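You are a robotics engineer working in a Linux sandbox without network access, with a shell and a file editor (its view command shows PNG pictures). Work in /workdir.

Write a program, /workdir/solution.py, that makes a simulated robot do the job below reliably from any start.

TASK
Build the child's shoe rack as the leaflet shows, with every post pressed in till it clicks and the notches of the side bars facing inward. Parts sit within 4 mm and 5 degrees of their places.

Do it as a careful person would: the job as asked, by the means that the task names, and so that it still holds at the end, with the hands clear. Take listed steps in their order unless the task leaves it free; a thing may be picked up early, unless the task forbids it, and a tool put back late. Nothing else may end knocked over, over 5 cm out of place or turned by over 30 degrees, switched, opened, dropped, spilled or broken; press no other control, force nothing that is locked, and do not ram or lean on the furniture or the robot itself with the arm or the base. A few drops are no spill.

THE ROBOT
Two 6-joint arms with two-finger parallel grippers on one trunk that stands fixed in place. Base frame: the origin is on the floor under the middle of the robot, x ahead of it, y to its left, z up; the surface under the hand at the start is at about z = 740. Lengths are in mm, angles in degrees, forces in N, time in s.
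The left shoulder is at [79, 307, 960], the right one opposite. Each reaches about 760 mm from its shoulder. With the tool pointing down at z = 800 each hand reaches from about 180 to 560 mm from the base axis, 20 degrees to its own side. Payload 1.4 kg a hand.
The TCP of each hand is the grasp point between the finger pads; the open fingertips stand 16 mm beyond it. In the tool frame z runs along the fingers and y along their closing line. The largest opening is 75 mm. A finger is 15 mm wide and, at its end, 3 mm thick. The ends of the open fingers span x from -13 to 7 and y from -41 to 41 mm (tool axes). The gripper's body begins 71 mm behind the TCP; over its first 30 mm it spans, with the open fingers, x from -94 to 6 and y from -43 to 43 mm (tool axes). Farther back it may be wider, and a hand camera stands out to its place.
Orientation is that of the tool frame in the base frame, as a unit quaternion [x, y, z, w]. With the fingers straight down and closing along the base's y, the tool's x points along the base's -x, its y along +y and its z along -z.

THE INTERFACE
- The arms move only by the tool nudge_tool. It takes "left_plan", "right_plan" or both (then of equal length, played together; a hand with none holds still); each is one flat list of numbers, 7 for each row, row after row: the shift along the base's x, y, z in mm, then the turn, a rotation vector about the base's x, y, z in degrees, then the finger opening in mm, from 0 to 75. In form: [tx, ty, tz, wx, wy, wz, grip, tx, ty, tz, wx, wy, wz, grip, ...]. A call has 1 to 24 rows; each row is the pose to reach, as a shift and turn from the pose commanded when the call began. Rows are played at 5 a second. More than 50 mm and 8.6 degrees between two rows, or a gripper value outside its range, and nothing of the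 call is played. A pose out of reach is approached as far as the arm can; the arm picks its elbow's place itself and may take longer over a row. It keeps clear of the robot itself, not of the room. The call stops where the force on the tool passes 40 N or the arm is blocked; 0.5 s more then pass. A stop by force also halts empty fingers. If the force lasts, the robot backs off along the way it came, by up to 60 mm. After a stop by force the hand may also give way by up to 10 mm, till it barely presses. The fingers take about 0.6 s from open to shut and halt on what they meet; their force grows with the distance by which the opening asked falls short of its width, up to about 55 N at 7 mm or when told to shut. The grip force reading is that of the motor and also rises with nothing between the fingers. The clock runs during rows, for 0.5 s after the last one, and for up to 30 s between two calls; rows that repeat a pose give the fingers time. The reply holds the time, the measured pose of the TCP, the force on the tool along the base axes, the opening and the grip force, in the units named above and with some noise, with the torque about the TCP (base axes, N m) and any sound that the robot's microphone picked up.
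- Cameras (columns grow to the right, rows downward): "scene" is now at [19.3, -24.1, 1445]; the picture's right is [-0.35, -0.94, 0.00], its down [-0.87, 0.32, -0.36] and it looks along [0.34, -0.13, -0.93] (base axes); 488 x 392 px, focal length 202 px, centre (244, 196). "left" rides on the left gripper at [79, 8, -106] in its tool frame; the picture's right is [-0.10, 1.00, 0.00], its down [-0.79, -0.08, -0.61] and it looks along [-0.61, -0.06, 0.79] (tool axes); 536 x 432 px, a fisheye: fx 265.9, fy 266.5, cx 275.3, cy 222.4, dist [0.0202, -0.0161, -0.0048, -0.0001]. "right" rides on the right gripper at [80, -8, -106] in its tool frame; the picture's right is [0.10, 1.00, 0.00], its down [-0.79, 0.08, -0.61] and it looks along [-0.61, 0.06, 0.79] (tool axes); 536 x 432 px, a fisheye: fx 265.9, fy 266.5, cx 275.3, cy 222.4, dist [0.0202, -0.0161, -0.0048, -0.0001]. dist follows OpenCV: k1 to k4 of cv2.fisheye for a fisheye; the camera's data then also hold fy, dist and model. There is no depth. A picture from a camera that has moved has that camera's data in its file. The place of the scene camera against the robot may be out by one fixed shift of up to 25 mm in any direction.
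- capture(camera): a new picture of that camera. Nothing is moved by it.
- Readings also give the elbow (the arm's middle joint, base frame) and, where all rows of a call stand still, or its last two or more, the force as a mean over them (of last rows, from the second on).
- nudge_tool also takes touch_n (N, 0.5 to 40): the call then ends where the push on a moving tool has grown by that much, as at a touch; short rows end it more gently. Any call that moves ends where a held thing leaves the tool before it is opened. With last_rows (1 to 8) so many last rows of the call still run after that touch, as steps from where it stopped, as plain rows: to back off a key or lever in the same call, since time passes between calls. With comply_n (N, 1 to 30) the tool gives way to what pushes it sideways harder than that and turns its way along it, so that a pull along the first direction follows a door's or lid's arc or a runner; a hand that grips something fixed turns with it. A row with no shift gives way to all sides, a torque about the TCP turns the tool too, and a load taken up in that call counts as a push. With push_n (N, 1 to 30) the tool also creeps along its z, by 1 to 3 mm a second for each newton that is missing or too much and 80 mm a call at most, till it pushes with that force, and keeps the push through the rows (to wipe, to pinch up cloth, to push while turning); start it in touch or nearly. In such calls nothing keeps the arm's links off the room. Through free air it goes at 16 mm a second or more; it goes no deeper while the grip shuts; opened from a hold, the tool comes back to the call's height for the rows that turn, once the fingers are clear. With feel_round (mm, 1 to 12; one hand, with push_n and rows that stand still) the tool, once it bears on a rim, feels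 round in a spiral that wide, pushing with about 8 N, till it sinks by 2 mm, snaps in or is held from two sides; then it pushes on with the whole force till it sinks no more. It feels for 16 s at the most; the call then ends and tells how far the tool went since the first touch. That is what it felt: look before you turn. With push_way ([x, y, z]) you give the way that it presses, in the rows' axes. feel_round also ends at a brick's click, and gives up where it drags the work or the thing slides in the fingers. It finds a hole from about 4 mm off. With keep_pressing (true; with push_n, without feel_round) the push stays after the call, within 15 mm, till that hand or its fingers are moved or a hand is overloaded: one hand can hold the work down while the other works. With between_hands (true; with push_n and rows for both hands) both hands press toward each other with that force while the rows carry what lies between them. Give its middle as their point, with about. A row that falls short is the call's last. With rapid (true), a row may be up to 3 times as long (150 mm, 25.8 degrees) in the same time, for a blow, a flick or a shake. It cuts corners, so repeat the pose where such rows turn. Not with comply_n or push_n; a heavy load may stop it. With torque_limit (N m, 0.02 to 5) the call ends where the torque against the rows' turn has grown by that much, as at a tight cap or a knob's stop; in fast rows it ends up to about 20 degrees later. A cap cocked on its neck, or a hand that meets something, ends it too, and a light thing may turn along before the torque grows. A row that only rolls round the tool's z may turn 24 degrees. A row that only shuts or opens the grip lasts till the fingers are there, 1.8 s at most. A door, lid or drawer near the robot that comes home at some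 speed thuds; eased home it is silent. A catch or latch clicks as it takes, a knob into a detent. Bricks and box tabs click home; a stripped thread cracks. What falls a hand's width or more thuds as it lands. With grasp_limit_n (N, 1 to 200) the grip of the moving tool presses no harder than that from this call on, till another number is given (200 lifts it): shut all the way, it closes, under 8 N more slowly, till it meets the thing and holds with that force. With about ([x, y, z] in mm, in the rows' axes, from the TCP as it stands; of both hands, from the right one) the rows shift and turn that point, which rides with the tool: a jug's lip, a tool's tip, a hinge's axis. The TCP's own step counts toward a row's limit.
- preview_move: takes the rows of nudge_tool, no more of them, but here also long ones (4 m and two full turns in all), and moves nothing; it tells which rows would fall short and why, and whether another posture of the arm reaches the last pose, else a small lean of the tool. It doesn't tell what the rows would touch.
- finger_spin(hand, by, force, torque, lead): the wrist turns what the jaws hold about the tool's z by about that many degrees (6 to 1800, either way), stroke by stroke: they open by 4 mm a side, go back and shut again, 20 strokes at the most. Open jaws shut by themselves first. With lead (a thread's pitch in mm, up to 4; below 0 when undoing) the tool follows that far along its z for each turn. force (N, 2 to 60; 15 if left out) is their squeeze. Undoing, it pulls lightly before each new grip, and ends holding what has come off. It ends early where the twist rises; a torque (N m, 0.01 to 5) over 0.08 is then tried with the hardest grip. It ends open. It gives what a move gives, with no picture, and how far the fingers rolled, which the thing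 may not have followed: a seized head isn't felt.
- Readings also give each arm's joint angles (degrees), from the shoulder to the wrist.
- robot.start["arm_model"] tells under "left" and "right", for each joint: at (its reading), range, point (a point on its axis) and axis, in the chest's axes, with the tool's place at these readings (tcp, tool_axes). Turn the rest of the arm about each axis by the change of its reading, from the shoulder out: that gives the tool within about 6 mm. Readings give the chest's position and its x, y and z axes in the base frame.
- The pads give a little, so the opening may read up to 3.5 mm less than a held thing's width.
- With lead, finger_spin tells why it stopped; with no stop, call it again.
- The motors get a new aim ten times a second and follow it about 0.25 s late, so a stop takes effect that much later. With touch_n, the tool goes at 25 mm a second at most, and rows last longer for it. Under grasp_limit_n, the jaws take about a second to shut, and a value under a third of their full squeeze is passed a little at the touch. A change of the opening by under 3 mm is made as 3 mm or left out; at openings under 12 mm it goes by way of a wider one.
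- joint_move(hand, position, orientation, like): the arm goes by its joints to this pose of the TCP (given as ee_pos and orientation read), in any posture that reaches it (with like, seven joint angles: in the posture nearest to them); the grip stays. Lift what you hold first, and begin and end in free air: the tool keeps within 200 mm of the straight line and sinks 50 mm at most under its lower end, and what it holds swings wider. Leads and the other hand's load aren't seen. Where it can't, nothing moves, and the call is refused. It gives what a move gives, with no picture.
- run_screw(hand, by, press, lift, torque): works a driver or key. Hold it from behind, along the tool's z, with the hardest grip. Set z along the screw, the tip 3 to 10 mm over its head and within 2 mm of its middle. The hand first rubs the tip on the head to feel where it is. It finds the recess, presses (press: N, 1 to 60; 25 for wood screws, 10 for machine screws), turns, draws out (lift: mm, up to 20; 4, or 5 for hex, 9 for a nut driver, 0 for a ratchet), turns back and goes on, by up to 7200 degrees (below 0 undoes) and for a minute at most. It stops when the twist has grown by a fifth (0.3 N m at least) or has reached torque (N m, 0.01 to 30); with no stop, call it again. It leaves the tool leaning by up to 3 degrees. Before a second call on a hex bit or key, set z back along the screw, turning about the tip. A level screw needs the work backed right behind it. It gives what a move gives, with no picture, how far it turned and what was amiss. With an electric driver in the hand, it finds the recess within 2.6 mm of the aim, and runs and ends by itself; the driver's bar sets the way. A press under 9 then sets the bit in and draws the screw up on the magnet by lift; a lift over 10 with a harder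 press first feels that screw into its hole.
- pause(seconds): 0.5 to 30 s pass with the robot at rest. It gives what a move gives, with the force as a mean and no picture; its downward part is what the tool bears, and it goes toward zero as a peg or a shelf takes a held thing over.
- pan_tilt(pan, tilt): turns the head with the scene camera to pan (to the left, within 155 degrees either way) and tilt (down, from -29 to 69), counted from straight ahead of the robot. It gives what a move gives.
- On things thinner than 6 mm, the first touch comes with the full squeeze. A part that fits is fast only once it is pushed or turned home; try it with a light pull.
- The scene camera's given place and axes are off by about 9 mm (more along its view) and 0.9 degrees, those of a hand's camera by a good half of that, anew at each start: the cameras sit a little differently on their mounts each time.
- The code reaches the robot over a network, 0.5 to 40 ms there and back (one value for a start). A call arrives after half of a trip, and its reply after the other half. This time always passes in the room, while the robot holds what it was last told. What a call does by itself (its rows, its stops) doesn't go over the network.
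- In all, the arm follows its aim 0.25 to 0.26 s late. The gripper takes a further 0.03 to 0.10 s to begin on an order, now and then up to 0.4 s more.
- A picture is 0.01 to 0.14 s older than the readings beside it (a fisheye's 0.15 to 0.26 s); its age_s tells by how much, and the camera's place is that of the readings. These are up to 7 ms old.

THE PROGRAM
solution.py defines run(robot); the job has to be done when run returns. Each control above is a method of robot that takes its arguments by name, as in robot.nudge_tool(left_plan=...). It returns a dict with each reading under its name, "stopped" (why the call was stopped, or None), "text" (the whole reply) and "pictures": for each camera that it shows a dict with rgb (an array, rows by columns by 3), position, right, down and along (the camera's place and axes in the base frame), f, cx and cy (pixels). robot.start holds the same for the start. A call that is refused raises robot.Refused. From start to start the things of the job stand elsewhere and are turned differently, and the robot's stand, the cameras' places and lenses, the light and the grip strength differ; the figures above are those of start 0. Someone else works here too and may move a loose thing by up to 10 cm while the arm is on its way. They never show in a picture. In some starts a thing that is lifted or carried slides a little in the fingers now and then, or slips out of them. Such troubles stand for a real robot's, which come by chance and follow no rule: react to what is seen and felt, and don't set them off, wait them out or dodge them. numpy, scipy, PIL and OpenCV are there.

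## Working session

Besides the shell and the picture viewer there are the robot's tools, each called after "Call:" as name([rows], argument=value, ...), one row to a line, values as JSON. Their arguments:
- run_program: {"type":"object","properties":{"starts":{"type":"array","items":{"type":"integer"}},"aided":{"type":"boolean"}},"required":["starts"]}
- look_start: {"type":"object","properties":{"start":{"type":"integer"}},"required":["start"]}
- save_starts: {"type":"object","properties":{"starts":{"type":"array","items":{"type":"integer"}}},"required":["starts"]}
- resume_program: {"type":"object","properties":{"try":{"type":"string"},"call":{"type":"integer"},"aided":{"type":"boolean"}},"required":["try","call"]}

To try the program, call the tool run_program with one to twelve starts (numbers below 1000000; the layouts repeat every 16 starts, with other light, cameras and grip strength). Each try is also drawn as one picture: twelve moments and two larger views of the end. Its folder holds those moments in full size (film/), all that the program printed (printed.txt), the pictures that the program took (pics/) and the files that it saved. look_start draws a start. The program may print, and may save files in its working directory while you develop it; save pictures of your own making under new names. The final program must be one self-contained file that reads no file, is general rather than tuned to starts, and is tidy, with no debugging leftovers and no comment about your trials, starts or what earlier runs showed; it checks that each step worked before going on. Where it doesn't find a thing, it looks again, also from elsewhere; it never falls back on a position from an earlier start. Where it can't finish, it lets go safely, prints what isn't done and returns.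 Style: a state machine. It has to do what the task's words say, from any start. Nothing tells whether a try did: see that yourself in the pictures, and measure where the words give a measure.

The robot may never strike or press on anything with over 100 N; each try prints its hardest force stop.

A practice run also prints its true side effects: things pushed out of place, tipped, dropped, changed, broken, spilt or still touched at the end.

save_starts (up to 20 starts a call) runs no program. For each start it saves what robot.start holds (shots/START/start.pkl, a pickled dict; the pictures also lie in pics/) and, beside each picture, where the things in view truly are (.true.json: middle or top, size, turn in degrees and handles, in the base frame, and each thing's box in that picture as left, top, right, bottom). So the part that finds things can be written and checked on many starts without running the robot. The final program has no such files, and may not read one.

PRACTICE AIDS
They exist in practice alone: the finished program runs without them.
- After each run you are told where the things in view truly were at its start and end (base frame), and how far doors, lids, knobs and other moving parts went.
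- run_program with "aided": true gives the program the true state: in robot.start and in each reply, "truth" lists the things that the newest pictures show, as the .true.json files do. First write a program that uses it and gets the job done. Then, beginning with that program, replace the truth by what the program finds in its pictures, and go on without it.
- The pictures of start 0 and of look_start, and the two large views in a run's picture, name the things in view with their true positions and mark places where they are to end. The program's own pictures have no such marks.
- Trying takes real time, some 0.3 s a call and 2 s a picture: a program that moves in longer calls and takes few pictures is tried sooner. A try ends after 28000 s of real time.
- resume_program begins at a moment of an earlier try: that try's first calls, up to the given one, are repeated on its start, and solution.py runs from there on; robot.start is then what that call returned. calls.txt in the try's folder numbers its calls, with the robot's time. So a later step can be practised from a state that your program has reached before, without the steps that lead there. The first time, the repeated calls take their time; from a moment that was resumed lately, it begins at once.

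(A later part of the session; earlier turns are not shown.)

View /workdir/v/a.png

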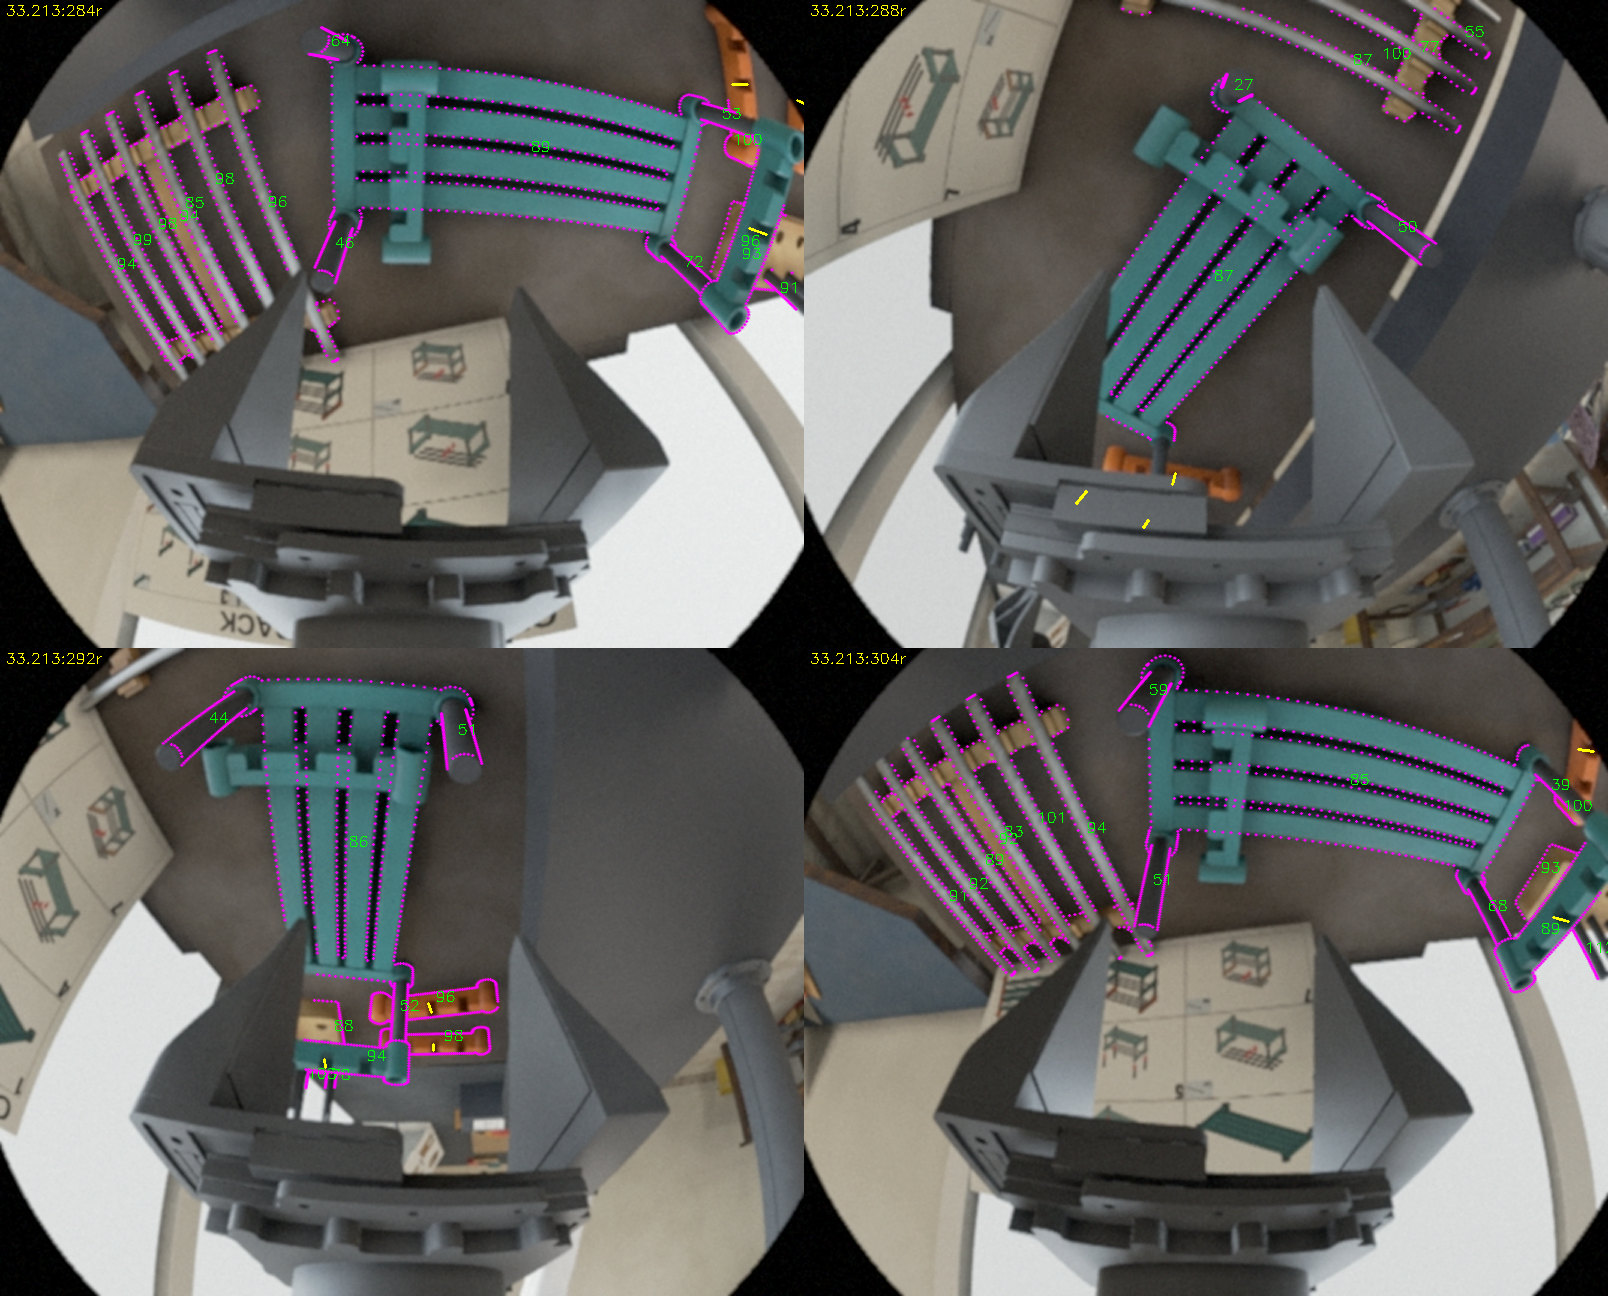

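```bash
cd /workdir && sed -n 1,400p src/d_sight.py
```

```text
# ---------------------------------------------------------------- pictures

def stand_out(rgb, colour):
    """A number for each pixel that is high on things of the colour and low round them."""
    r, g, b = rgb[..., 0], rgb[..., 1], rgb[..., 2]
    if colour == "teal":
        return 0.9 * np.log(np.maximum(g - r, 0) + 25)
    if colour == "orange":
        return 0.9 * np.log(np.maximum(r - g, 0) + 25)
    if colour == "wood":
        return 0.7 * np.log(np.maximum(r - b, 0) + 30) + 0.3 * np.log(g + 20)
    if colour == "silver":
        return np.log(np.minimum(r, 0.5 * (r + b)) + 20)
    return 2.5 * np.log((b + 20) / (r + 20))


def sample(image, uv):
    flat = uv.astype(np.float32).reshape(len(uv), -1, 2)
    values = cv2.remap(image, flat[..., 0], flat[..., 1], cv2.INTER_LINEAR, borderMode=cv2.BORDER_REPLICATE)
    return values.reshape(uv.shape[:-1] + image.shape[2:])


class View:
    """One picture with its lens. Points are given in the camera's axes."""

    def __init__(self, name, picture):
        self.name, self.rgb = name, picture["rgb"].astype(np.float32)
        self.focal = np.array([picture["f"], picture.get("fy", picture["f"])])
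        self.centre = np.array([picture["cx"], picture["cy"]]) - 0.5
        self.bend = np.r_[picture["dist"][::-1], 1] if picture.get("model") == "fisheye" else None
        axes = np.array([picture["right"], picture["down"], picture["along"]]).T
        self.given = pose(Rotation.from_matrix(axes).as_matrix(), picture["position"])
        self.open = np.zeros(self.rgb.shape[:2], np.uint8)
        self.open[5:-5, 5:-5] = 1
        self.signals = {}

    def pixels(self, P):
        if self.bend is None:
            return P[..., :2] / np.maximum(P[..., 2:], 1e-3) * self.focal + self.centre
        radius = norm(P[..., :2]) + 1e-9
        angle = np.arctan2(radius, P[..., 2])
        bent = angle * np.polyval(self.bend, np.minimum(angle ** 2, 1.6))
        return P[..., :2] * (bent / radius)[..., None] * self.focal + self.centre

    def cover(self, mask, points, grow):
        """Clears the mask where the hull of the points is seen."""
        hull = cv2.convexHull(np.clip(self.pixels(points), -2000, 2000).astype(np.int32))
        cv2.fillConvexPoly(mask, hull, 0)
        cv2.polylines(mask, [hull], True, 0, 2 * grow)

    def cover_hand(self, mount, opening):
        """Leaves out the rim of the fisheye and what the camera's own gripper hides."""
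        rows, columns = np.indices(self.open.shape)
        self.open[(np.hypot(columns - self.centre[0], rows - self.centre[1]) > 262) | (rows > self.centre[1] + 72)] = 0
        for side, (a, b) in itertools.product((-1, 1), zip(FINGER, FINGER[1:])):
            corners = [(x, side * (opening / 2 + y), z) for z, thickness, _, back in (a, b)
                       for x in (back, FINGER_FRONT) for y in (0, thickness)]
            self.cover(self.open, apply(inv(mount), corners), 5)

    def shows(self, P, mask=None):
        mask = self.open if mask is None else mask
        uv = np.clip(self.pixels(P) + 0.5, 0, np.array(mask.shape[::-1]) - 1).astype(int)
        return mask[uv[..., 1], uv[..., 0]] > 0

    def signal(self, colour):
        if colour not in self.signals:
            self.signals[colour] = cv2.GaussianBlur(stand_out(self.rgb, colour), (0, 0), 1.0)
        return self.signals[colour]

    def slopes(self):
        """How the three colours change to the right and downward."""
        image = cv2.GaussianBlur(np.log(self.rgb + 25), (0, 0), 0.8)
        return cv2.Sobel(image, -1, 1, 0) / 8, cv2.Sobel(image, -1, 0, 1) / 8

    def contrast(self, uv, normal, colour):
        """How well the picture bears out an outline at these pixels."""
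        inside, outside = (sample(self.signal(colour), uv + k * normal) for k in (-2.5, 2.5))
        return np.clip(inside - outside, -0.1, 0.5)

    def linearise(self, X, points, out):
        """For outline points of a thing at X: pixels, outward normals, and how the pixels move with its twist."""
        P, R = apply(X, points), X[:3, :3]
        uv = self.pixels(P)
        shift = np.stack([(self.pixels(P + 0.01 * axis) - uv) / 0.01 for axis in R.T], -1)
        moves = np.concatenate([shift, np.cross(points[:, None], shift)], -1)
        along = (shift @ np.cross(out, points - inv(X)[:3, 3])[..., None])[..., 0]
        normal = unit(along[:, ::-1] * [1, -1])
        normal *= np.sign(np.sum(normal * (shift @ out[..., None])[..., 0], 1))[:, None]
        return uv, normal, moves

    def edges(self, uv, normal, colour, reach):
        """How far out along each normal the colour ends, and whether it does so within reach."""
        def profile(offsets):
            line = uv[:, None] + offsets[..., None] * normal[:, None]
            return sum(sample(self.rgb, line + k * normal[:, None, ::-1] * [1, -1]) for k in (-1, 0, 1)) / 3
        steps = np.arange(-reach.max() - 3, reach.max() + 6, 0.5)
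        fall = -2 * gaussian_filter1d(stand_out(profile(steps[None]), colour), 1.6, axis=1, order=1)
        peak = (fall >= maximum_filter(fall, (1, 3))) & (np.abs(steps) <= reach[:, None]) & (fall > 0.08)
        merit = np.minimum(fall, 0.25) * np.exp(-0.5 * (steps / reach[:, None]) ** 2) + 0.2 * fall
        best = np.argmax(np.where(peak, merit, -9), 1)
        offset = steps[best]
        near = profile(offset[:, None] + np.arange(-2, 2.1, 0.5))
        step = near[:, :1] - near[:, -1:]
        inside = np.sum((near - near[:, -1:]) * step, 2) / (np.sum(step ** 2, 2) + 1e-3)
        return offset + np.clip(np.clip(inside, -0.2, 1.2).sum(1) / 2 - 2.25, -1, 1), peak.any(1)

    def rod_sides(self, X, points, side, doubt):
        """How far a rod is off to the side at its first and last points in view, how well it shows, and mm per pixel.

        A glossy rod may be lighter or darker than what is behind it; but it has two sharp edges, and is even all along.
        """
        def pixel_step(way):
            return self.pixels(apply(X, axis + way / 2)) - self.pixels(apply(X, axis - way / 2))
        axis, radius = points * UP, np.abs(points[0] @ side)
        pixel = 1 / np.median(norm(pixel_step(side)))
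        step = max(pixel / 4, 0.2)
        reach = int(min(3 * np.sqrt(doubt.diagonal().max()) + pixel, 25) / step)
        middle, half = reach + int((radius + 6 * pixel) / step), round(radius / step)
        strip = self.pixels(apply(X, axis[:, None] + np.arange(-middle, middle + 1)[:, None] * step * side))
        (dx, dy), tangent = (sample(slope, strip) for slope in self.slopes), unit(pixel_step(UP))[:, None]
        across, along = norm(dx * tangent[..., 1:] - dy * tangent[..., :1]), norm(dx * tangent[..., :1] + dy * tangent[..., 1:])
        sharp = np.maximum(across - gaussian_filter1d(across, 2 * pixel / step, axis=1), 0)
        edge = gaussian_filter1d(sharp / (sharp + 0.03), pixel / step / 2, axis=1)
        uneven = uniform_filter1d(along / (along + 0.06), max(1, int((2 * radius - 3 * pixel) / step)), axis=1)
        shifts = np.stack(np.meshgrid(*[np.arange(-reach, reach + 1)] * 2), -1).reshape(-1, 2)
        oddness = np.sum(shifts @ np.linalg.inv(doubt) * shifts, 1) * step ** 2
        shifts, oddness = shifts[oddness < 12], oddness[oddness < 12]
        share = (points[:, 2] - points[:, 2].min()) / np.ptp(points[:, 2])
        rows, columns = np.arange(len(points)), middle + np.round(shifts @ [1 - share, share]).astype(int)
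        inward = [np.sign(points @ side).astype(int) * (half - round(k * pixel / step)) for k in (0, 0.5, 1)]
        score = np.max([edge[rows, columns + k].mean(1) for k in inward], 0) - uneven[rows, columns].mean(1) / 4
        best = np.argmax(score - 0.025 * oddness)
        return shifts[best] * step, score[best], pixel

    def rod_end(self, X, rim, reach):
        """How far along its z a rod's end is from this rim; NaN if it isn't clear within so many mm.

        Whatever the rod mirrors, it looks alike all along; so the first sharp change on the way out is its end.
        """
        way = np.sign(rim[0, 2]) * UP
        pixel = 1 / norm(np.diff(self.pixels(apply(X, [rim[0], rim[0] + way])), axis=0))[0]
        reach = min(2 + reach / pixel, 25)
        steps = np.arange(-reach - 10, reach + 3, 0.25)
        lines = apply(X, rim[:, None] + (pixel * steps[:, None] - BEVEL) * way)
        change = gaussian_filter1d(np.log(sample(self.rgb, self.pixels(lines)) + 20), 3, axis=1, order=1)
        change = np.mean(np.tanh(10 * norm(change)), 0)
        sharp = (change >= maximum_filter(change, 9)) & (change > max(0.2, 0.35 * change.max()))
        first = steps[np.argmax(sharp)]
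        clear = sharp.any() and abs(first) <= reach and pixel < 2 and self.shows(lines).mean() > 0.9
        return first * pixel * way[2] if clear else np.nan


class Fit:
    """A thing's pose in a camera's axes, what the picture tells about it, and the share of its outline that was met."""

    def __init__(self, X, information, slope, share, count):
        self.pose, self.information, self.slope, self.share, self.count = X, information, slope, share, count


class Sight:
    """Lays the outlines of the things over the edges in a picture, and finds things that are not known."""

    def __init__(self, belief):
        self.belief = belief
        self.random = np.random.default_rng(0)

    def view(self, name, picture):
        view = View(name, picture)
        if name in HANDS:
            view.cover_hand(self.belief.mounts[name], self.belief.opening[name])
        else:
            self.belief.head_at(view.given)
        return view

    def surroundings(self, name, but=(), camera=None):
        """The arms and the things that may stand in the way, in the camera's axes."""
        back = inv(self.belief.camera(name) if camera is None else camera)
        things = [(t.kind, back @ self.belief.where(t)) for t in self.belief.known() if t not in but]
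        arms = np.vstack([self.belief.arm(hand) for hand in HANDS if hand != name])
        return things, moved_balls(back, arms) + [0, 0, 0, 3]

    @staticmethod
    def unhidden(points, beside, colour, things, arms):
        """Which points are in plain view, with nothing of like colour behind the points beside them."""
        rays, far = unit(np.vstack([points, beside])), np.tile(norm(points), 2)
        outer = np.arange(len(rays)) >= len(points)
        depth = cast_balls(arms, np.zeros(3), rays).min(1)
        bad = (depth < far) | (outer & np.isfinite(depth) & (colour == "black"))
        for kind, X in things:
            eye, turned_rays = inv(X)[:3, 3], rays @ X[:3, :3]
            near = np.flatnonzero(np.isfinite(cast_balls(kind.shape.ball[None] + [0, 0, 0, 4], eye, turned_rays)))
            if len(near):
                depth = kind.shape.cast(eye, turned_rays[near])
                alike = np.isfinite(depth) & (kind.colour == colour)
                if colour == "black":
                    alike |= kind.shape.shows_hole(eye, turned_rays[near])
                bad[near] |= (depth < far[near] - 0.5) | (outer[near] & alike)
        return ~bad.reshape(2, -1).any(0)

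    def outline(self, view, kind, X, surroundings):
        points, out = kind.shape.outline(inv(X)[:3, 3], view.focal[0])
        P = apply(X, points)
        pixel = out @ X[:3, :3].T * norm(P)[:, None] / view.focal[0]
        keep = np.flatnonzero(view.shows(P))
        keep = keep[self.unhidden((P - pixel)[keep], (P + 3 * pixel)[keep], kind.colour, *surroundings)]
        return points[keep], out[keep]

    def search(self, view, kind, X, doubt, points, out):
        """Tries poses within the doubt for the best contrast across the outline.

        First come tries at random, far and wide and then near by; then tries along each of the thing's axes.
        """
        def scattered(width):
            width = width * (sizes > 0.8)
            return width * self.random.uniform(-1, 1, (int(np.clip(np.prod(np.maximum(1, width * sizes)), 40, 12000)), 6))
        every = max(1, len(points) // 100)
        uv, normal, moves = view.linearise(X, points[::every], out[::every])
        root = np.linalg.cholesky(doubt)
        _, sizes, ways = np.linalg.svd((normal[:, None] @ moves)[:, 0] @ root / np.sqrt(len(uv)), full_matrices=False)
        if sizes[0] < 1.2:
            return X
        twists, near, best = ways @ root.T, np.minimum(1, 2.5 / sizes), np.zeros(6)
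        slides = np.vstack([np.outer(np.linspace(-4, 4, 41), way) for way in unit(np.linalg.inv(twists)[:3])])
        for steps in (scattered(2.8), scattered(near), slides, scattered(near)):
            tries = best + np.vstack([np.zeros(6), steps])
            there = uv + (tries @ twists @ moves.reshape(-1, 6).T).reshape(len(tries), -1, 2)
            best = tries[np.argmax(view.contrast(there, normal, kind.colour).mean(1) - 0.002 * np.sum(tries ** 2, 1))]
        return X @ twist(best @ twists)

    def fit(self, view, kind, start, doubt, surroundings, own=False):
        """The pose near start at which the outline meets the picture's edges; None if too little of it is in view.

        Three more unknowns tell how much wider it looks than it is. A hand sees its own load only roughly, end on.
        A rod goes by its shading, but a post that lies on the table by its hue. Glare may eat into a bar on the
        window's side, so its outline tells little about depth.
        """
        doubt = doubt + spread(0.05, 0.02)
        points, out = self.outline(view, kind, start, surroundings)
        if len(points) < 12:
            return None
        if kind is RAIL or kind is POST and (self.belief.camera(view.name) @ start)[2, 3] > TABLE + 40:
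            return self.fit_rod(view, kind, start, doubt, points, not own)
        X = self.search(view, kind, start, doubt, points, out)
        prior, H = np.diag(np.repeat([0.0, 3.0], [6, 3])), None
        prior[:6, :6] = np.linalg.inv(doubt)
        for _ in range(3):
            points, out = self.outline(view, kind, X, surroundings)
            if len(points) < 12:
                return None
            uv, normal, moves = view.linearise(X, points, out)
            J = np.c_[(normal[:, None] @ moves)[:, 0], np.ones(len(uv)), (uv - uv.mean(0)) / norm(uv.std(0))]
            unsure = np.linalg.inv(prior + (J.T @ J / len(J) if H is None else H / 20))
            reach = np.clip(1.5 + 1.5 * np.sqrt(np.sum(J @ unsure * J, 1)), 2, 18)
            offset, found = view.edges(uv, normal, kind.colour, reach)
            lit = (out @ (self.belief.camera(view.name) @ X)[0, :3] > 0.6) & (kind in BARS)
            glare = lit & (sample(view.rgb, uv + (offset[:, None] + 2) * normal).min(1) > 190)
            x, away = np.zeros(9), np.r_[local(start, X), 0, 0, 0]
            for scale in (2, 1, 0.5, 0, 0):
                residual = offset - J @ x
                weight = (found & ~glare) * 4 * min(1, 80 / len(uv)) / (1 + (residual / (0.7 + scale * reach / 3)) ** 2) ** 2
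                H = J.T @ (weight[:, None] * J)
                x = np.linalg.solve(H + prior, J.T @ (weight * offset) - prior @ away)
            X = X @ twist(x[:6])
        residual = offset - J @ x
        information = H[:6, :6] - H[:6, 6:] @ np.linalg.solve((H + prior)[6:, 6:], H[6:, :6])
        floor = spread(1.2, 4) if own else spread(0.2, 0.4 / norm(np.ptp(points, axis=0)) / DEG)
        ray = points.mean(0) - inv(X)[:3, 3]
        if kind in BARS:
            floor[:3, :3] += np.outer(ray, ray) * 0.015 ** 2
            floor[3:, 3:] += (np.eye(3) - np.outer(unit(ray), unit(ray))) * (2.5 * DEG) ** 2
        floor = carried(floor, at(*points.mean(0)), np.eye(4)) * max(1, norm(ray) / view.focal[0]) ** 2
        blunt = np.linalg.inv(np.eye(6) + information @ floor)
        share = np.mean(found & (np.abs(residual) < 1.2))
        return Fit(X, blunt @ information, -blunt @ J[:, :6].T @ (weight * residual), share, len(J))

    @staticmethod
    def fit_rod(view, kind, X, doubt, points, ends):
        """Fits a rod by its sides, and by those ends whose faces don't mirror the light into the camera."""
        eye, rim = inv(X)[:3, 3], np.abs(points[:, 2]) >= kind.length / 2
        side, sides = unit(np.cross(UP, eye)), points[~rim]
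        if len(sides) < 12:
            return None
        J = np.array([np.r_[side, np.cross(z * UP, side)] for z in (sides[:, 2].min(), sides[:, 2].max())])
        offsets, score, pixel = view.rod_sides(X, sides, side, J @ doubt @ J.T + 0.3 * np.eye(2))
        noise = np.full(2, (0.3 + 0.4 * pixel) * (1 + (kind is RAIL)) * max(1, 0.6 / max(score, 0.1)))

        def best_twist():
            return doubt @ J.T @ np.linalg.solve(J @ doubt @ J.T + np.diag(noise ** 2), offsets)
        aside = X @ twist(best_twist())
        for end in (points[rim & (points[:, 2] * way > 0)] for way in (-1, 1) if ends):
            if len(end) > 2 and (kind is RAIL or np.sign(end[0, 2]) * eye[2] < kind.length / 2):
                square = unit(np.cross(side, end.mean(0) - eye))
                row = np.r_[square, np.cross(end.mean(0), square)]
                shift = view.rod_end(aside, end, 3 * np.sqrt(row @ doubt @ row) / abs(square[2]))
                if np.isfinite(shift):
                    offsets = np.r_[offsets, shift * square[2] + row @ local(X, aside)]
                    J, noise = np.vstack([J, row]), np.r_[noise, (0.5 + pixel) * (1 + (kind is RAIL)) + 0.3 * abs(shift)]
        x, weighted = best_twist(), J.T / noise ** 2
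        return Fit(X @ twist(x), weighted @ J, -weighted @ (offsets - J @ x), score / 0.7, len(points))

    def fit_known(self, view, thing):
        """Fits a thing near where it is believed to be; if that goes poorly, allows for greater errors where it helps."""
        def attempt():
            X = inv(belief.camera(view.name)) @ belief.where(thing)
            doubt = belief.doubt(thing, belief.camera_moves(view.name))
            return self.fit(view, thing.kind, X, doubt, surroundings, thing.hand == view.name)
        belief, surroundings = self.belief, self.surroundings(view.name, [thing])
        fit, narrow = attempt(), belief.P.copy()
        poor = 0.35 if thing.kind.round else 0.75
        if not fit or fit.count < 25 or fit.share > poor or thing.kind.round and thing.base or view.name in ("scene", thing.hand):
            return fit
        belief.jolt(view.name, 2.5)
        belief.unsettle(thing.base or thing, 2)
        wider = attempt()
        if wider and wider.share > 0.55 and wider.share * min(wider.count, fit.count) > (fit.share + 0.15) * fit.count:
            return wider
        belief.P = narrow
        return fit

    def follow(self, view, thing):
        """Refines a known thing's pose, and counts whether it was seen or missed.

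        A rail in the air or in its notches mirrors too much to be of use.
        """
        belief = self.belief
        if thing.kind is RAIL and (thing.hand or thing.built):
            return None
        fit = self.fit_known(view, thing)
        if fit and fit.share > self.least_share(thing):
            belief.observe_thing(view.name, thing, fit)
            thing.seen, thing.misses = thing.seen + 1, 0
            if thing.kind in BARS and not thing.built and abs(thing.side) < 2:
                self.tell_side(view, thing, fit.pose)
        elif fit and fit.count > (90 if thing.kind is SHELF else 25) and (fit.share < 0.35 or thing.misses):
            thing.misses += 1
        return fit

    @staticmethod
    def least_share(thing):
        """How much of its outline a thing has to show. A shelf that is off by one slat still shows over half of it."""
        return max(0.5, 0.78 - 0.02 * thing.misses) if thing.kind is SHELF and thing.misses else 0.5

    def follow_all(self, view, things):
        """Follows the things, the largest in the picture first and rods last, since the first steady the camera's pose."""
        back = inv(self.belief.camera(view.name))

        def prominence(thing):
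            P = apply(back @ self.belief.where(thing), thing.kind.shape.points)
            size = np.sum(view.shows(P) * thing.kind.shape.step / norm(P))
            return not thing.kind.round, size * (0.3 if thing.kind in STORES else 1)
        return {thing: self.follow(view, thing) for thing in sorted(things, key=prominence, reverse=True)}

    def follow_known(self, view):
        """Follows all things. Where several are missed at once, it is the arm that is not where it was believed to be."""
        belief = self.belief
        misses = {thing: thing.misses for thing in belief.known()}
        fits = self.follow_all(view, misses)
        missed = [t.misses > misses[t] for t, fit in fits.items() if fit and not (t.base or t.hand or t.kind.round)]
        if sum(missed) > 1 and np.mean(missed) >= 0.5:
            belief.distrust(view.name)
            for thing in misses:
                thing.misses = misses[thing]
            self.follow_all(view, misses)

    def tell_side(self, view, bar, X):
        """Weighs on which side a bar's notches are, by which way round its faces explain the shading better."""
        grid = np.stack(np.meshgrid(np.arange(-8, 8.1, 1), np.arange(-52, 52.1, 1.3), [32.5]), -1).reshape(-1, 3)
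        P = apply(X, grid)
        P = P[view.shows(P)]
        P = P[self.unhidden(P, P, None, *self.surroundings(view.name, [bar]))]
        if len(P) < 500:
            return
        shade, left_over = np.log(sample(view.rgb, view.pixels(P)[None])[0].max(1) + 20), []
        for T in (X, X @ turn("z", 180)):
            eye, rays = inv(T)[:3, 3], unit(P) @ T[:3, :3]
            hit = eye + rays * np.minimum(bar.kind.shape.cast(eye, rays), 1e4)[:, None]
            face = np.select([norm(hit) > 200, hit[:, 2] > 33.6, np.abs(hit[:, 0]) > 9.1, np.abs(hit[:, 2] - 19) < 0.1,
                              np.abs(hit[:, 0] + 6) < 0.1], range(5), 5)
            means = np.bincount(face, shade) / np.maximum(np.bincount(face), 1)
            left_over.append(np.mean((shade - means[face]) ** 2))
        bar.side += np.log(left_over[1] / left_over[0]) * len(P) / len(grid)
        if bar.side < 0:
            bar.side = -bar.side
            self.belief.turn_round(bar)

    def vote_on_rail(self, view, rail, T):
        """For each half of a rail at T: above nil if its edges show there, below if they show better elsewhere or not at all."""
        X, votes = inv(self.belief.camera(view.name)) @ T, []
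        eye, close = inv(X)[:3, 3], np.array([[2, 1.6], [1.6, 2]])
        points, side = RAIL.shape.outline(eye, view.focal[0])[0], unit(np.cross(UP, eye))
        points = points[view.shows(apply(X, points))]
        points = points[self.unhidden(apply(X, points), apply(X, points), None, *self.surroundings(view.name, [rail]))]
        for way in (1, -1):
            half = points[np.abs(way * points[:, 2] - 93) < 53]
            if len(half) < 12 or np.ptp(half[:, 2]) < 50:
                votes.append(0)
                continue
            lever = 0.5 + way * np.array([half[:, 2].min(), half[:, 2].max()]) / RAIL.length
            here, anywhere = (view.rod_sides(X, half, side, close + k * np.outer(lever, lever))[1] for k in (0, 100))
```

```bash
cd /workdir && sed -n 400,623p src/d_sight.py; sed -n 135,193p src/b_shapes.py
```

```text
            here, anywhere = (view.rod_sides(X, half, side, close + k * np.outer(lever, lever))[1] for k in (0, 100))
            votes.append(np.clip(here - max(0.38, anywhere - 0.08), -0.16, 0.08))
        return votes

    def from_above(self, view, height, xs, ys):
        """Pixels of a level grid over the table, and its points in the camera's axes."""
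        grid = np.stack(np.meshgrid(xs, ys, [TABLE + height], indexing="ij"), -1)[:, :, 0]
        P = apply(inv(self.belief.camera(view.name)), grid)
        return view.pixels(P), P

    def bare(self, view, thing):
        """Mask of the pixels that no other thing and no arm accounts for; a bar also stands out on things of other colours."""
        mask, (things, arms) = view.open.copy(), self.surroundings(view.name, self.belief.group(thing))
        for kind, X in things:
            points = apply(X, kind.shape.points)
            if view.shows(points).any() and (thing.kind not in BARS or kind.colour in (thing.kind.colour, "wood")):
                view.cover(mask, points, 2)
        for x, y, z, r in arms[arms[:, 2] > arms[:, 3]]:
            view.cover(mask, apply(aligned(UP, unit([x, y, z])), RING * r) + [x, y, z], 1)
        return mask

    def candidates(self, view, thing, depths):
        """Places and headings on the table at which a blob of the thing's colour and size lies, the clearest first."""
        kind = thing.kind
        cell = 2.5 if kind.round else 4.0
        xs, ys = np.arange(*depths, cell), np.arange(-700, 700, cell)
        uv, P = self.from_above(view, 12 if kind.round else 24, xs, ys)
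        usable = view.shows(P, self.bare(view, thing)) & (norm(P) < (1100 if view.name == "scene" else 520))
        if usable.sum() < 500:
            return []
        values = sample(view.signal(kind.colour), uv)
        values = np.clip(values - np.median(values[usable]), -0.2, 0.8) * usable.astype(np.float32)
        offsets = np.arange(-int(kind.shape.ball[3] / cell) - 6, 1) * cell
        offsets = np.stack(np.meshgrid(*[np.r_[offsets, -offsets[-2::-1]]] * 2, indexing="ij"), -1)
        headings, responses, hidden = np.arange(0, 180, 2 if kind is RAIL else 5), [], []
        for angle in headings:
            plan = offsets @ turn("z", angle)[:2, :2]
            beyond = np.min([(np.abs(plan - box[:2]) - box[2:]).max(2) for box in kind.footprint], 0)
            inner, ring = (part / part.sum() for part in (beyond < 0, np.abs(beyond - 9) < 5))
            responses.append(cv2.filter2D(values, -1, inner - ring, borderType=cv2.BORDER_CONSTANT))
            hidden.append(cv2.filter2D(np.float32(~usable), -1, inner) if kind in BARS else 0 * values)
        merits = np.array(responses) * (1 + np.minimum(hidden, 0.6))
        best, which = merits.max(0), merits.argmax(0)
        peaks = np.argwhere((best == maximum_filter(best, int(44 / cell))) & (best > 0.17))
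        return [(xs[i], ys[j], headings[which[i, j]]) for i, j in sorted(peaks, key=lambda p: -best[tuple(p)])[:8]]

    def propped(self, thing, frame, camera):
        """A frame on the table, raised toward the camera and tipped so that a part along its x rests on what lies there."""
        along = np.repeat(np.linspace(-0.5, 0.5, 31) * thing.kind.length, 2)
        points, sky = apply(frame, np.c_[along, np.tile([-9, 9], 31), 0 * along]), frame[:3, 3] + 5000 * UP
        heights = np.zeros(len(points))
        for other in self.belief.known():
            if not (other.hand or other.built or other.kind is POST or other is thing):
                depth = other.kind.shape.cast(apply(inv(other.pose), sky), unit(points - sky) @ other.pose[:3, :3])
                heights = np.maximum(heights, norm(points - sky) - depth)
        slopes = np.linspace(-0.4, 0.4, 41)
        lifts = (heights - np.outer(slopes, along)).max(1)
        toward = camera[:3, 3] - frame[:3, 3]
        return shifted(frame, lifts.min() * toward / toward[2]) @ turn("y", -slopes[lifts.argmin()] / DEG)

    def locate(self, view, thing, x, y, angle):
        """The best fit of the thing, lying in any of its ways, near a place: score, fit, resting pose and its doubt."""
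        belief, kind, fits = self.belief, thing.kind, []
        back, flat = inv(belief.camera(view.name)), at(x, y, TABLE) @ turn("z", angle)
        others, arms = self.surroundings(view.name, belief.group(thing))
        riders = [(rider.kind, back @ flat @ inv(thing.pose) @ rider.pose) for rider in belief.group(thing)[1:]]
        surroundings, beds = (others + riders, arms), [(flat, 0)]
        if kind.width and (frame := self.propped(thing, flat, inv(back)))[2, 3] > TABLE + 2:
            beds.append((frame, spread([0, 0, 6], [6, 4, 0])))
        for rest, (frame, rocking) in itertools.product(kind.rests, beds):
            A = adjoint(inv(frame @ rest)) @ belief.camera_moves(view.name)
            doubt = np.linalg.inv(np.linalg.inv(A @ belief.P @ A.T) + np.linalg.inv(spread(4, 1)))
            T, flaw = frame @ rest, 0.08 * (rest is not kind.rests[0]) + 0.04 * (frame is not flat)
            near, far = (carried(self.lying_doubt(kind, mm) + rocking, frame, T) for mm in (10, 40))
            fit = self.fit(view, kind, back @ T, doubt + near, surroundings)
            if fit and kind is RAIL:
                along, blemish = self.slide(view, fit.pose)
                T, flaw, far = T @ along, flaw + blemish, near
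                fit = self.fit(view, kind, fit.pose @ along, spread(1.5, 0.3), surroundings)
            if fit and fit.count > 30 and self.is_plausible(view, kind, fit.pose) and not self.taken(thing, inv(back) @ fit.pose):
                fits.append((fit.share - flaw, fit, T, far))
            if fits and fits[-1][0] > 0.85:
                break
        return max(fits, key=lambda f: f[0], default=(0,))

    @staticmethod
    def is_plausible(view, kind, X):
        """Whether both ends of a find are in view, a post isn't a stretch of something longer, and a bar has its hue."""
        if kind is POST:
            hue = sample(view.signal(kind.colour), view.pixels(apply(X, np.outer([-72, -46, 46, 72], UP))))
            if np.abs(np.diff(hue))[::2].min() < 0.15:
                return False
        if kind in BARS:
            red, green, _ = np.log(sample(view.rgb, view.pixels(apply(X, kind.balls[None, :, :3])))[0] + 10).T
            if np.percentile(green - red if kind.colour == "teal" else red - green - 0.12, 65) < 0.2:
                return False
        return view.shows(apply(X, kind.ends)).all()

    @staticmethod
    def slide(view, X):
        """The shift of a rail along itself to the ends of its bright line; and how far gaps or blurred ends speak against it."""
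        z, length = np.arange(-300, 301), int(RAIL.length)
        lines = apply(X, z[:, None, None] * UP + np.outer([0, -10, 10], unit(np.cross(UP, inv(X)[:3, 3]))))
        values, shown = sample(view.signal("silver"), view.pixels(lines)), view.shows(lines[:, 0])
        ridge = (np.clip(values[:, 0] - values[:, 1:].mean(1), 0, 0.4) - 0.15) * shown
        rise = 8 * gaussian_filter1d(values[:, 0], 2.5, order=1) * shown
        ends = np.clip([rise[:-length], -rise[length:]], 0, 0.6)
        best = np.argmax(np.convolve(ridge, np.ones(length + 1), "valid") / 20 + ends.sum(0))
        broken = np.mean(ridge[best:best + length] < -0.08) > 0.1
        return at(0, 0, z[best] + length / 2), 0.18 * broken + (ends[:, best].max() < 0.3)

    @staticmethod
    def lying_doubt(kind, mm):
        height = 2 if kind.round else 0.2
        return spread([mm, mm, height], [0.1, 0.08 * height + 0.1, min(8, 0.8 * mm / kind.length / DEG)])

    def discover(self, view, depths):
        """Looks, between two values of x, for the things that have no pose or have twice not been found at it."""
        belief = self.belief
        for kind in [SHELF] if view.name == "scene" else [SHELF, *BARS, BLOCK, HOLDER, POST, RAIL]:
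            store = next((t for t in belief.of(*STORES) if STORES[t.kind][0] is kind), None)
            if store and store.pose is None:
                continue
            if store:
                self.restock(view, store)
            missing = [t for t in belief.of(kind) if t.pose is None
                       or (t.misses > 1 and not (t.base or t.hand or kind in STORES))]
            if not missing:
                continue
            deepest = depths[1] - (20 if kind in BARS else 50)
            places = [place for place in self.candidates(view, missing[0], depths) if place[0] < deepest]
            finds = [self.locate(view, missing[0], *place) for place in places]
            least = 0.65 if kind.width else self.least_share(missing[0])
            for _, fit, T, doubt in sorted((f for f in finds if f[0] > least), key=lambda f: -f[0]):
                if not missing or self.taken(missing[0], belief.camera(view.name) @ fit.pose):
                    continue
                thing = missing[0]
                belief.put(thing, T, doubt)
                belief.observe_thing(view.name, thing, fit)
                thing.side = 0.0
                if kind not in STORES or self.stock(view, thing):
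                    self.follow_all(view, belief.group(missing.pop(0)))

    def shows_in(self, view, part, T):
        """The share of a part's outline that the picture shows at T; None if too little would be in view."""
        X = inv(self.belief.camera(view.name)) @ T
        fit = self.fit(view, part.kind, X, spread(1, 0.3), self.surroundings(view.name, [part]))
        return fit.share if fit and fit.count > 20 else None

    def stock(self, view, store):
        """Fills the post block or the rail holder; where the picture doesn't show the parts, it was something else."""
        belief, (kind, slots, doubt) = self.belief, STORES[store.kind]
        for part, slot in zip(belief.of(kind), slots):
            belief.put(part, store.pose @ slot, doubt, store)
        shares = [share for part in belief.of(kind) if (share := self.shows_in(view, part, part.pose)) is not None]
        if len(shares) < 4 or np.median(shares) < 0.45:
            for thing in belief.group(store):
                belief.lose(thing)
        return store.pose is not None

    def restock(self, view, store):
        """Looks for missing posts or rails in the free places of their store. A post seen there is not lying about."""
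        kind, slots, doubt = STORES[store.kind]
        for T in store.pose @ np.array(slots):
            astray = [t for t in self.belief.of(kind) if t.pose is None or kind is POST and not (t.base or t.hand)]
            part = min(astray, key=lambda t: t.pose is not None, default=None)
            if part and not self.taken(part, T, store) and (self.shows_in(view, part, T) or 0) > 0.7:
                self.belief.put(part, T, doubt, store)

    def taken(self, thing, T, but=None):
        """Whether another thing already fills the place."""
        points = apply(T, thing.kind.balls[:, :3])
        return any(np.mean(t.kind.solid.distance(apply(inv(self.belief.where(t)), points)) < 4) > 0.15
                   for t in self.belief.known() if t is not but and t not in self.belief.group(thing))

    def back_of_table(self, view):
        """Where the window begins, and how far to the left the leaflet goes that leans against it."""
        def step(lines, places):
            profile = np.ma.median(lines, 0)
            profile = np.interp(np.arange(len(places)), np.flatnonzero(~np.ma.getmaskarray(profile)), profile.compressed())
            rise = gaussian_filter1d(profile, 2.0, order=1)
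            return places[np.argmax(rise >= 0.6 * rise.max()) + 2]
        x, y = self.belief.shelf.pose[:2, 3]
        xs, ys = np.arange(x + 110, x + 340, 2.5), np.arange(y - 330, y + 600, 2.5)
        uv, P = self.from_above(view, 0, xs, ys)
        mask, back = np.ones_like(view.open), inv(self.belief.camera(view.name))
        for thing in self.belief.known():
            view.cover(mask, apply(back @ thing.pose, thing.kind.shape.points), 1)
        light = np.ma.masked_array(sample(view.signal("silver"), uv), ~view.shows(P, mask))
        window = step(light[:, ys > y + 150].T, xs)
        strip = light[(xs > window - LEAFLET_LEAN) & (xs < window - 15)]
        return np.array([window, step(strip[:, ys < y + 130][:, ::-1], ys[ys < y + 130][::-1])])

    def find_fingers(self, hand, views):
        """Measures how the camera sits on its hand from the open fingers, which stay put in all its pictures."""
        view, edges = views[0], finger_edges()
        images = [cv2.GaussianBlur(np.sqrt(v.rgb + 10), (0, 0), 0.8) for v in views]
        slopes = [(cv2.Sobel(image, -1, 1, 0) / 8, cv2.Sobel(image, -1, 0, 1) / 8) for image in images]

        def strength(uv, normal, used):
            return np.mean([np.minimum(norm(sample(dx, uv) * normal[..., :1] + sample(dy, uv) * normal[..., 1:]), 0.8)
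                            for dx, dy in used], 0)
        points, tangents = edges.reshape(-1, 3), np.gradient(edges, axis=1).reshape(-1, 3)
        start = inv(MOUNTS[hand])
        out = unit(np.cross(tangents, points - MOUNTS[hand][:3, 3]))
        normal = view.linearise(start, points, out)[1]
        shifts = np.array(list(itertools.product(np.arange(-9, 9.1, 0.9), np.arange(-9, 9.1, 0.9), range(-20, 21, 2))))
        uv = view.pixels(apply(start, points[::3]) + shifts[:, None])
        X = shifted(start, shifts[np.minimum(strength(uv, normal[::3], slopes[:3]), 0.45).mean(1).argmax()])
        for reach in (3, 2.5, 2, 1.5, 1.5):
            uv, normal, moves = view.linearise(X, points, out)
            steps = np.arange(-reach, reach + 0.01, 0.125)
            profile = strength(uv[:, None] + steps[:, None] * normal[:, None], normal[:, None], slopes)
            offset = steps[profile.argmax(1)]
            weight = (np.abs(offset) < reach) * (profile.max(1) > 0.2) / (1 + (3 * offset / reach) ** 2)
            J = (normal[:, None] @ moves)[:, 0] @ adjoint(inv(X))
            H, prior = J.T @ (weight[:, None] * J), np.linalg.inv(spread(10, 0.35))
            x = np.linalg.solve(H + prior, J.T @ (weight * offset) + prior @ local(inv(start), inv(X)))
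            X = twist(x) @ X
        if weight.mean() > 0.3:
            blunt = np.linalg.inv(np.eye(6) + H @ spread(np.array([1.2, 1.2, 2.5]) / len(views) ** 1.5, 0.1))
            mount = pose(turn("z", FINGER_SKEW[hand])[:3, :3] @ X[:3, :3].T, inv(X)[:3, 3])
            self.belief.observe_mount(hand, mount, blunt @ H, blunt @ J.T @ (weight * (offset - J @ x)))
        return weight.mean() > 0.3

    Its footprint is made of rectangles (x, y, half length, half breadth); its solid is a plainer shape to keep clear of.
    """

    def __init__(self, name, shape, colour, axis, rests, width=0.0, weight=0.0, footprint=None, solid=None):
        self.name, self.shape, self.colour, self.rests = name, shape, colour, rests
        self.width, self.weight = width, weight
        self.axis = np.eye(3)["xyz".index(axis)]
        self.round = isinstance(shape, Rod)
        size = shape.high - shape.low
        self.length, self.breadth = size @ self.axis, np.median(size)
        self.ends = shape.ball[:3] + np.outer([-0.5, 0.5], self.axis * (self.length - self.breadth))
        self.balls = np.array([np.r_[p, self.breadth / 2] for p in np.linspace(*self.ends, int(self.length / 16))])
        self.solid = solid or shape
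        self.footprint = np.array(footprint or [(0, 0, self.length / 2, self.breadth / 2)])


def bar_shape(capped):
    """A side bar along y; its notches open upward and toward +x."""
    cuts = [-61] + [y + d for y in (-NOTCH_PITCH, 0, NOTCH_PITCH) for d in (-7.25, 7.25)] + [61]
    boxes = [(-9.2, 9.2, -61, 61, 8.4, 19), (-9.2, -6, -61, 61, 19, 33.7)]
    boxes += [(-6, 9.2, y0, y1, 19, 33.7) for y0, y1 in zip(cuts[::2], cuts[1::2])]
    ends = (-SOCKET_Y, SOCKET_Y)
    if capped:
        return Shape(boxes, [(0, y, 0, 31.5, 12.5) for y in ends], [(0, y, 30, 12.9, 8.4) for y in ends], step=3)
    return Shape(boxes, [(0, y, 0, 40, 12.5) for y in ends], holes=[(0, y, 40, 11) for y in ends], step=3)


def shelf_shape():
    boxes = [(x - 9, x + 9, -62.5, 62.5, 4.5, 19.5) for x in (-SOCKET_X, SOCKET_X)]
    boxes += [(-150, 150, y - 11.5, y + 11.5, 11.5, 17.5) for y in np.arange(-1.5, 2) * 32.1]
    return Shape(boxes, [(x, y, 7, 26, 13) for x, y in SOCKETS], holes=[(x, y, 26, 11) for x, y in SOCKETS], step=7)


def holder_shape():
    boxes = [(x - 10, x + 10, -118, 118, 0, 12) for x in (-110, 110)] + [(-100, 100, -12, 12, 0, 7.4)]
    boxes += [(x - 10, x + 10, y - 2.9, y + 2.9, 12, 17.8) for x in (-110, 110) for y in np.r_[GROOVES - 9.6, GROOVES + 9.6]]
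    return Shape(boxes, step=7)


def bar_rests(height):
    lying = [at(0, 0, 12.5) @ turn("z", -90) @ turn("y", roll) @ at(0, 0, -height / 2) for roll in (90, -90)]
    return [turn("z", -90)] + lying


SHELF = Kind("shelf", shelf_shape(), "teal", "x", [np.eye(4)])
BLOCK = Kind("post block", Shape([(-46.3, 46.3, -100, 100, 0, 30)], step=6), "wood", "y", [turn("z", -90)])
HOLDER = Kind("rail holder", holder_shape(), "wood", "x", [np.eye(4)],
              footprint=[(-110, 0, 10, 118), (110, 0, 10, 118), (0, 0, 100, 12)],
              solid=Shape([(-120, -100, -118, 118, 0, 18), (100, 120, -118, 118, 0, 18), (-100, 100, -12, 12, 0, 7.4)]))
POST = Kind("post", Rod(8, 118), "black", "z", [at(0, 0, 8) @ turn("y", 90)], 16, 0.25)
RAIL = Kind("rail", Rod(6, 320), "silver", "z", [at(0, 0, 6) @ turn("y", 90)], 12, 0.6)
MIDDLE_BAR = Kind("middle bar", bar_shape(False), "teal", "y", bar_rests(40), 18.4, 0.4)
TOP_BAR = Kind("top bar", bar_shape(True), "orange", "y", bar_rests(38), 18.4, 0.4)
BARS = (MIDDLE_BAR, TOP_BAR)
KIT = [SHELF, BLOCK, HOLDER] + [POST] * 8 + [MIDDLE_BAR] * 2 + [TOP_BAR] * 2 + [RAIL] * 6
SEATED = spread(0.3, 0.3)
STORES = {BLOCK: (POST, [at(x, y, POST_MIDDLE) for x in (-25, 25) for y in (-75, -25, 25, 75)], spread([0.4, 0.4, 0.3], 0.6)),
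          HOLDER: (RAIL, [at(0, y, 18) @ turn("y", 90) for y in GROOVES], spread([0.2, 0.5, 0.5], 0.1))}
```

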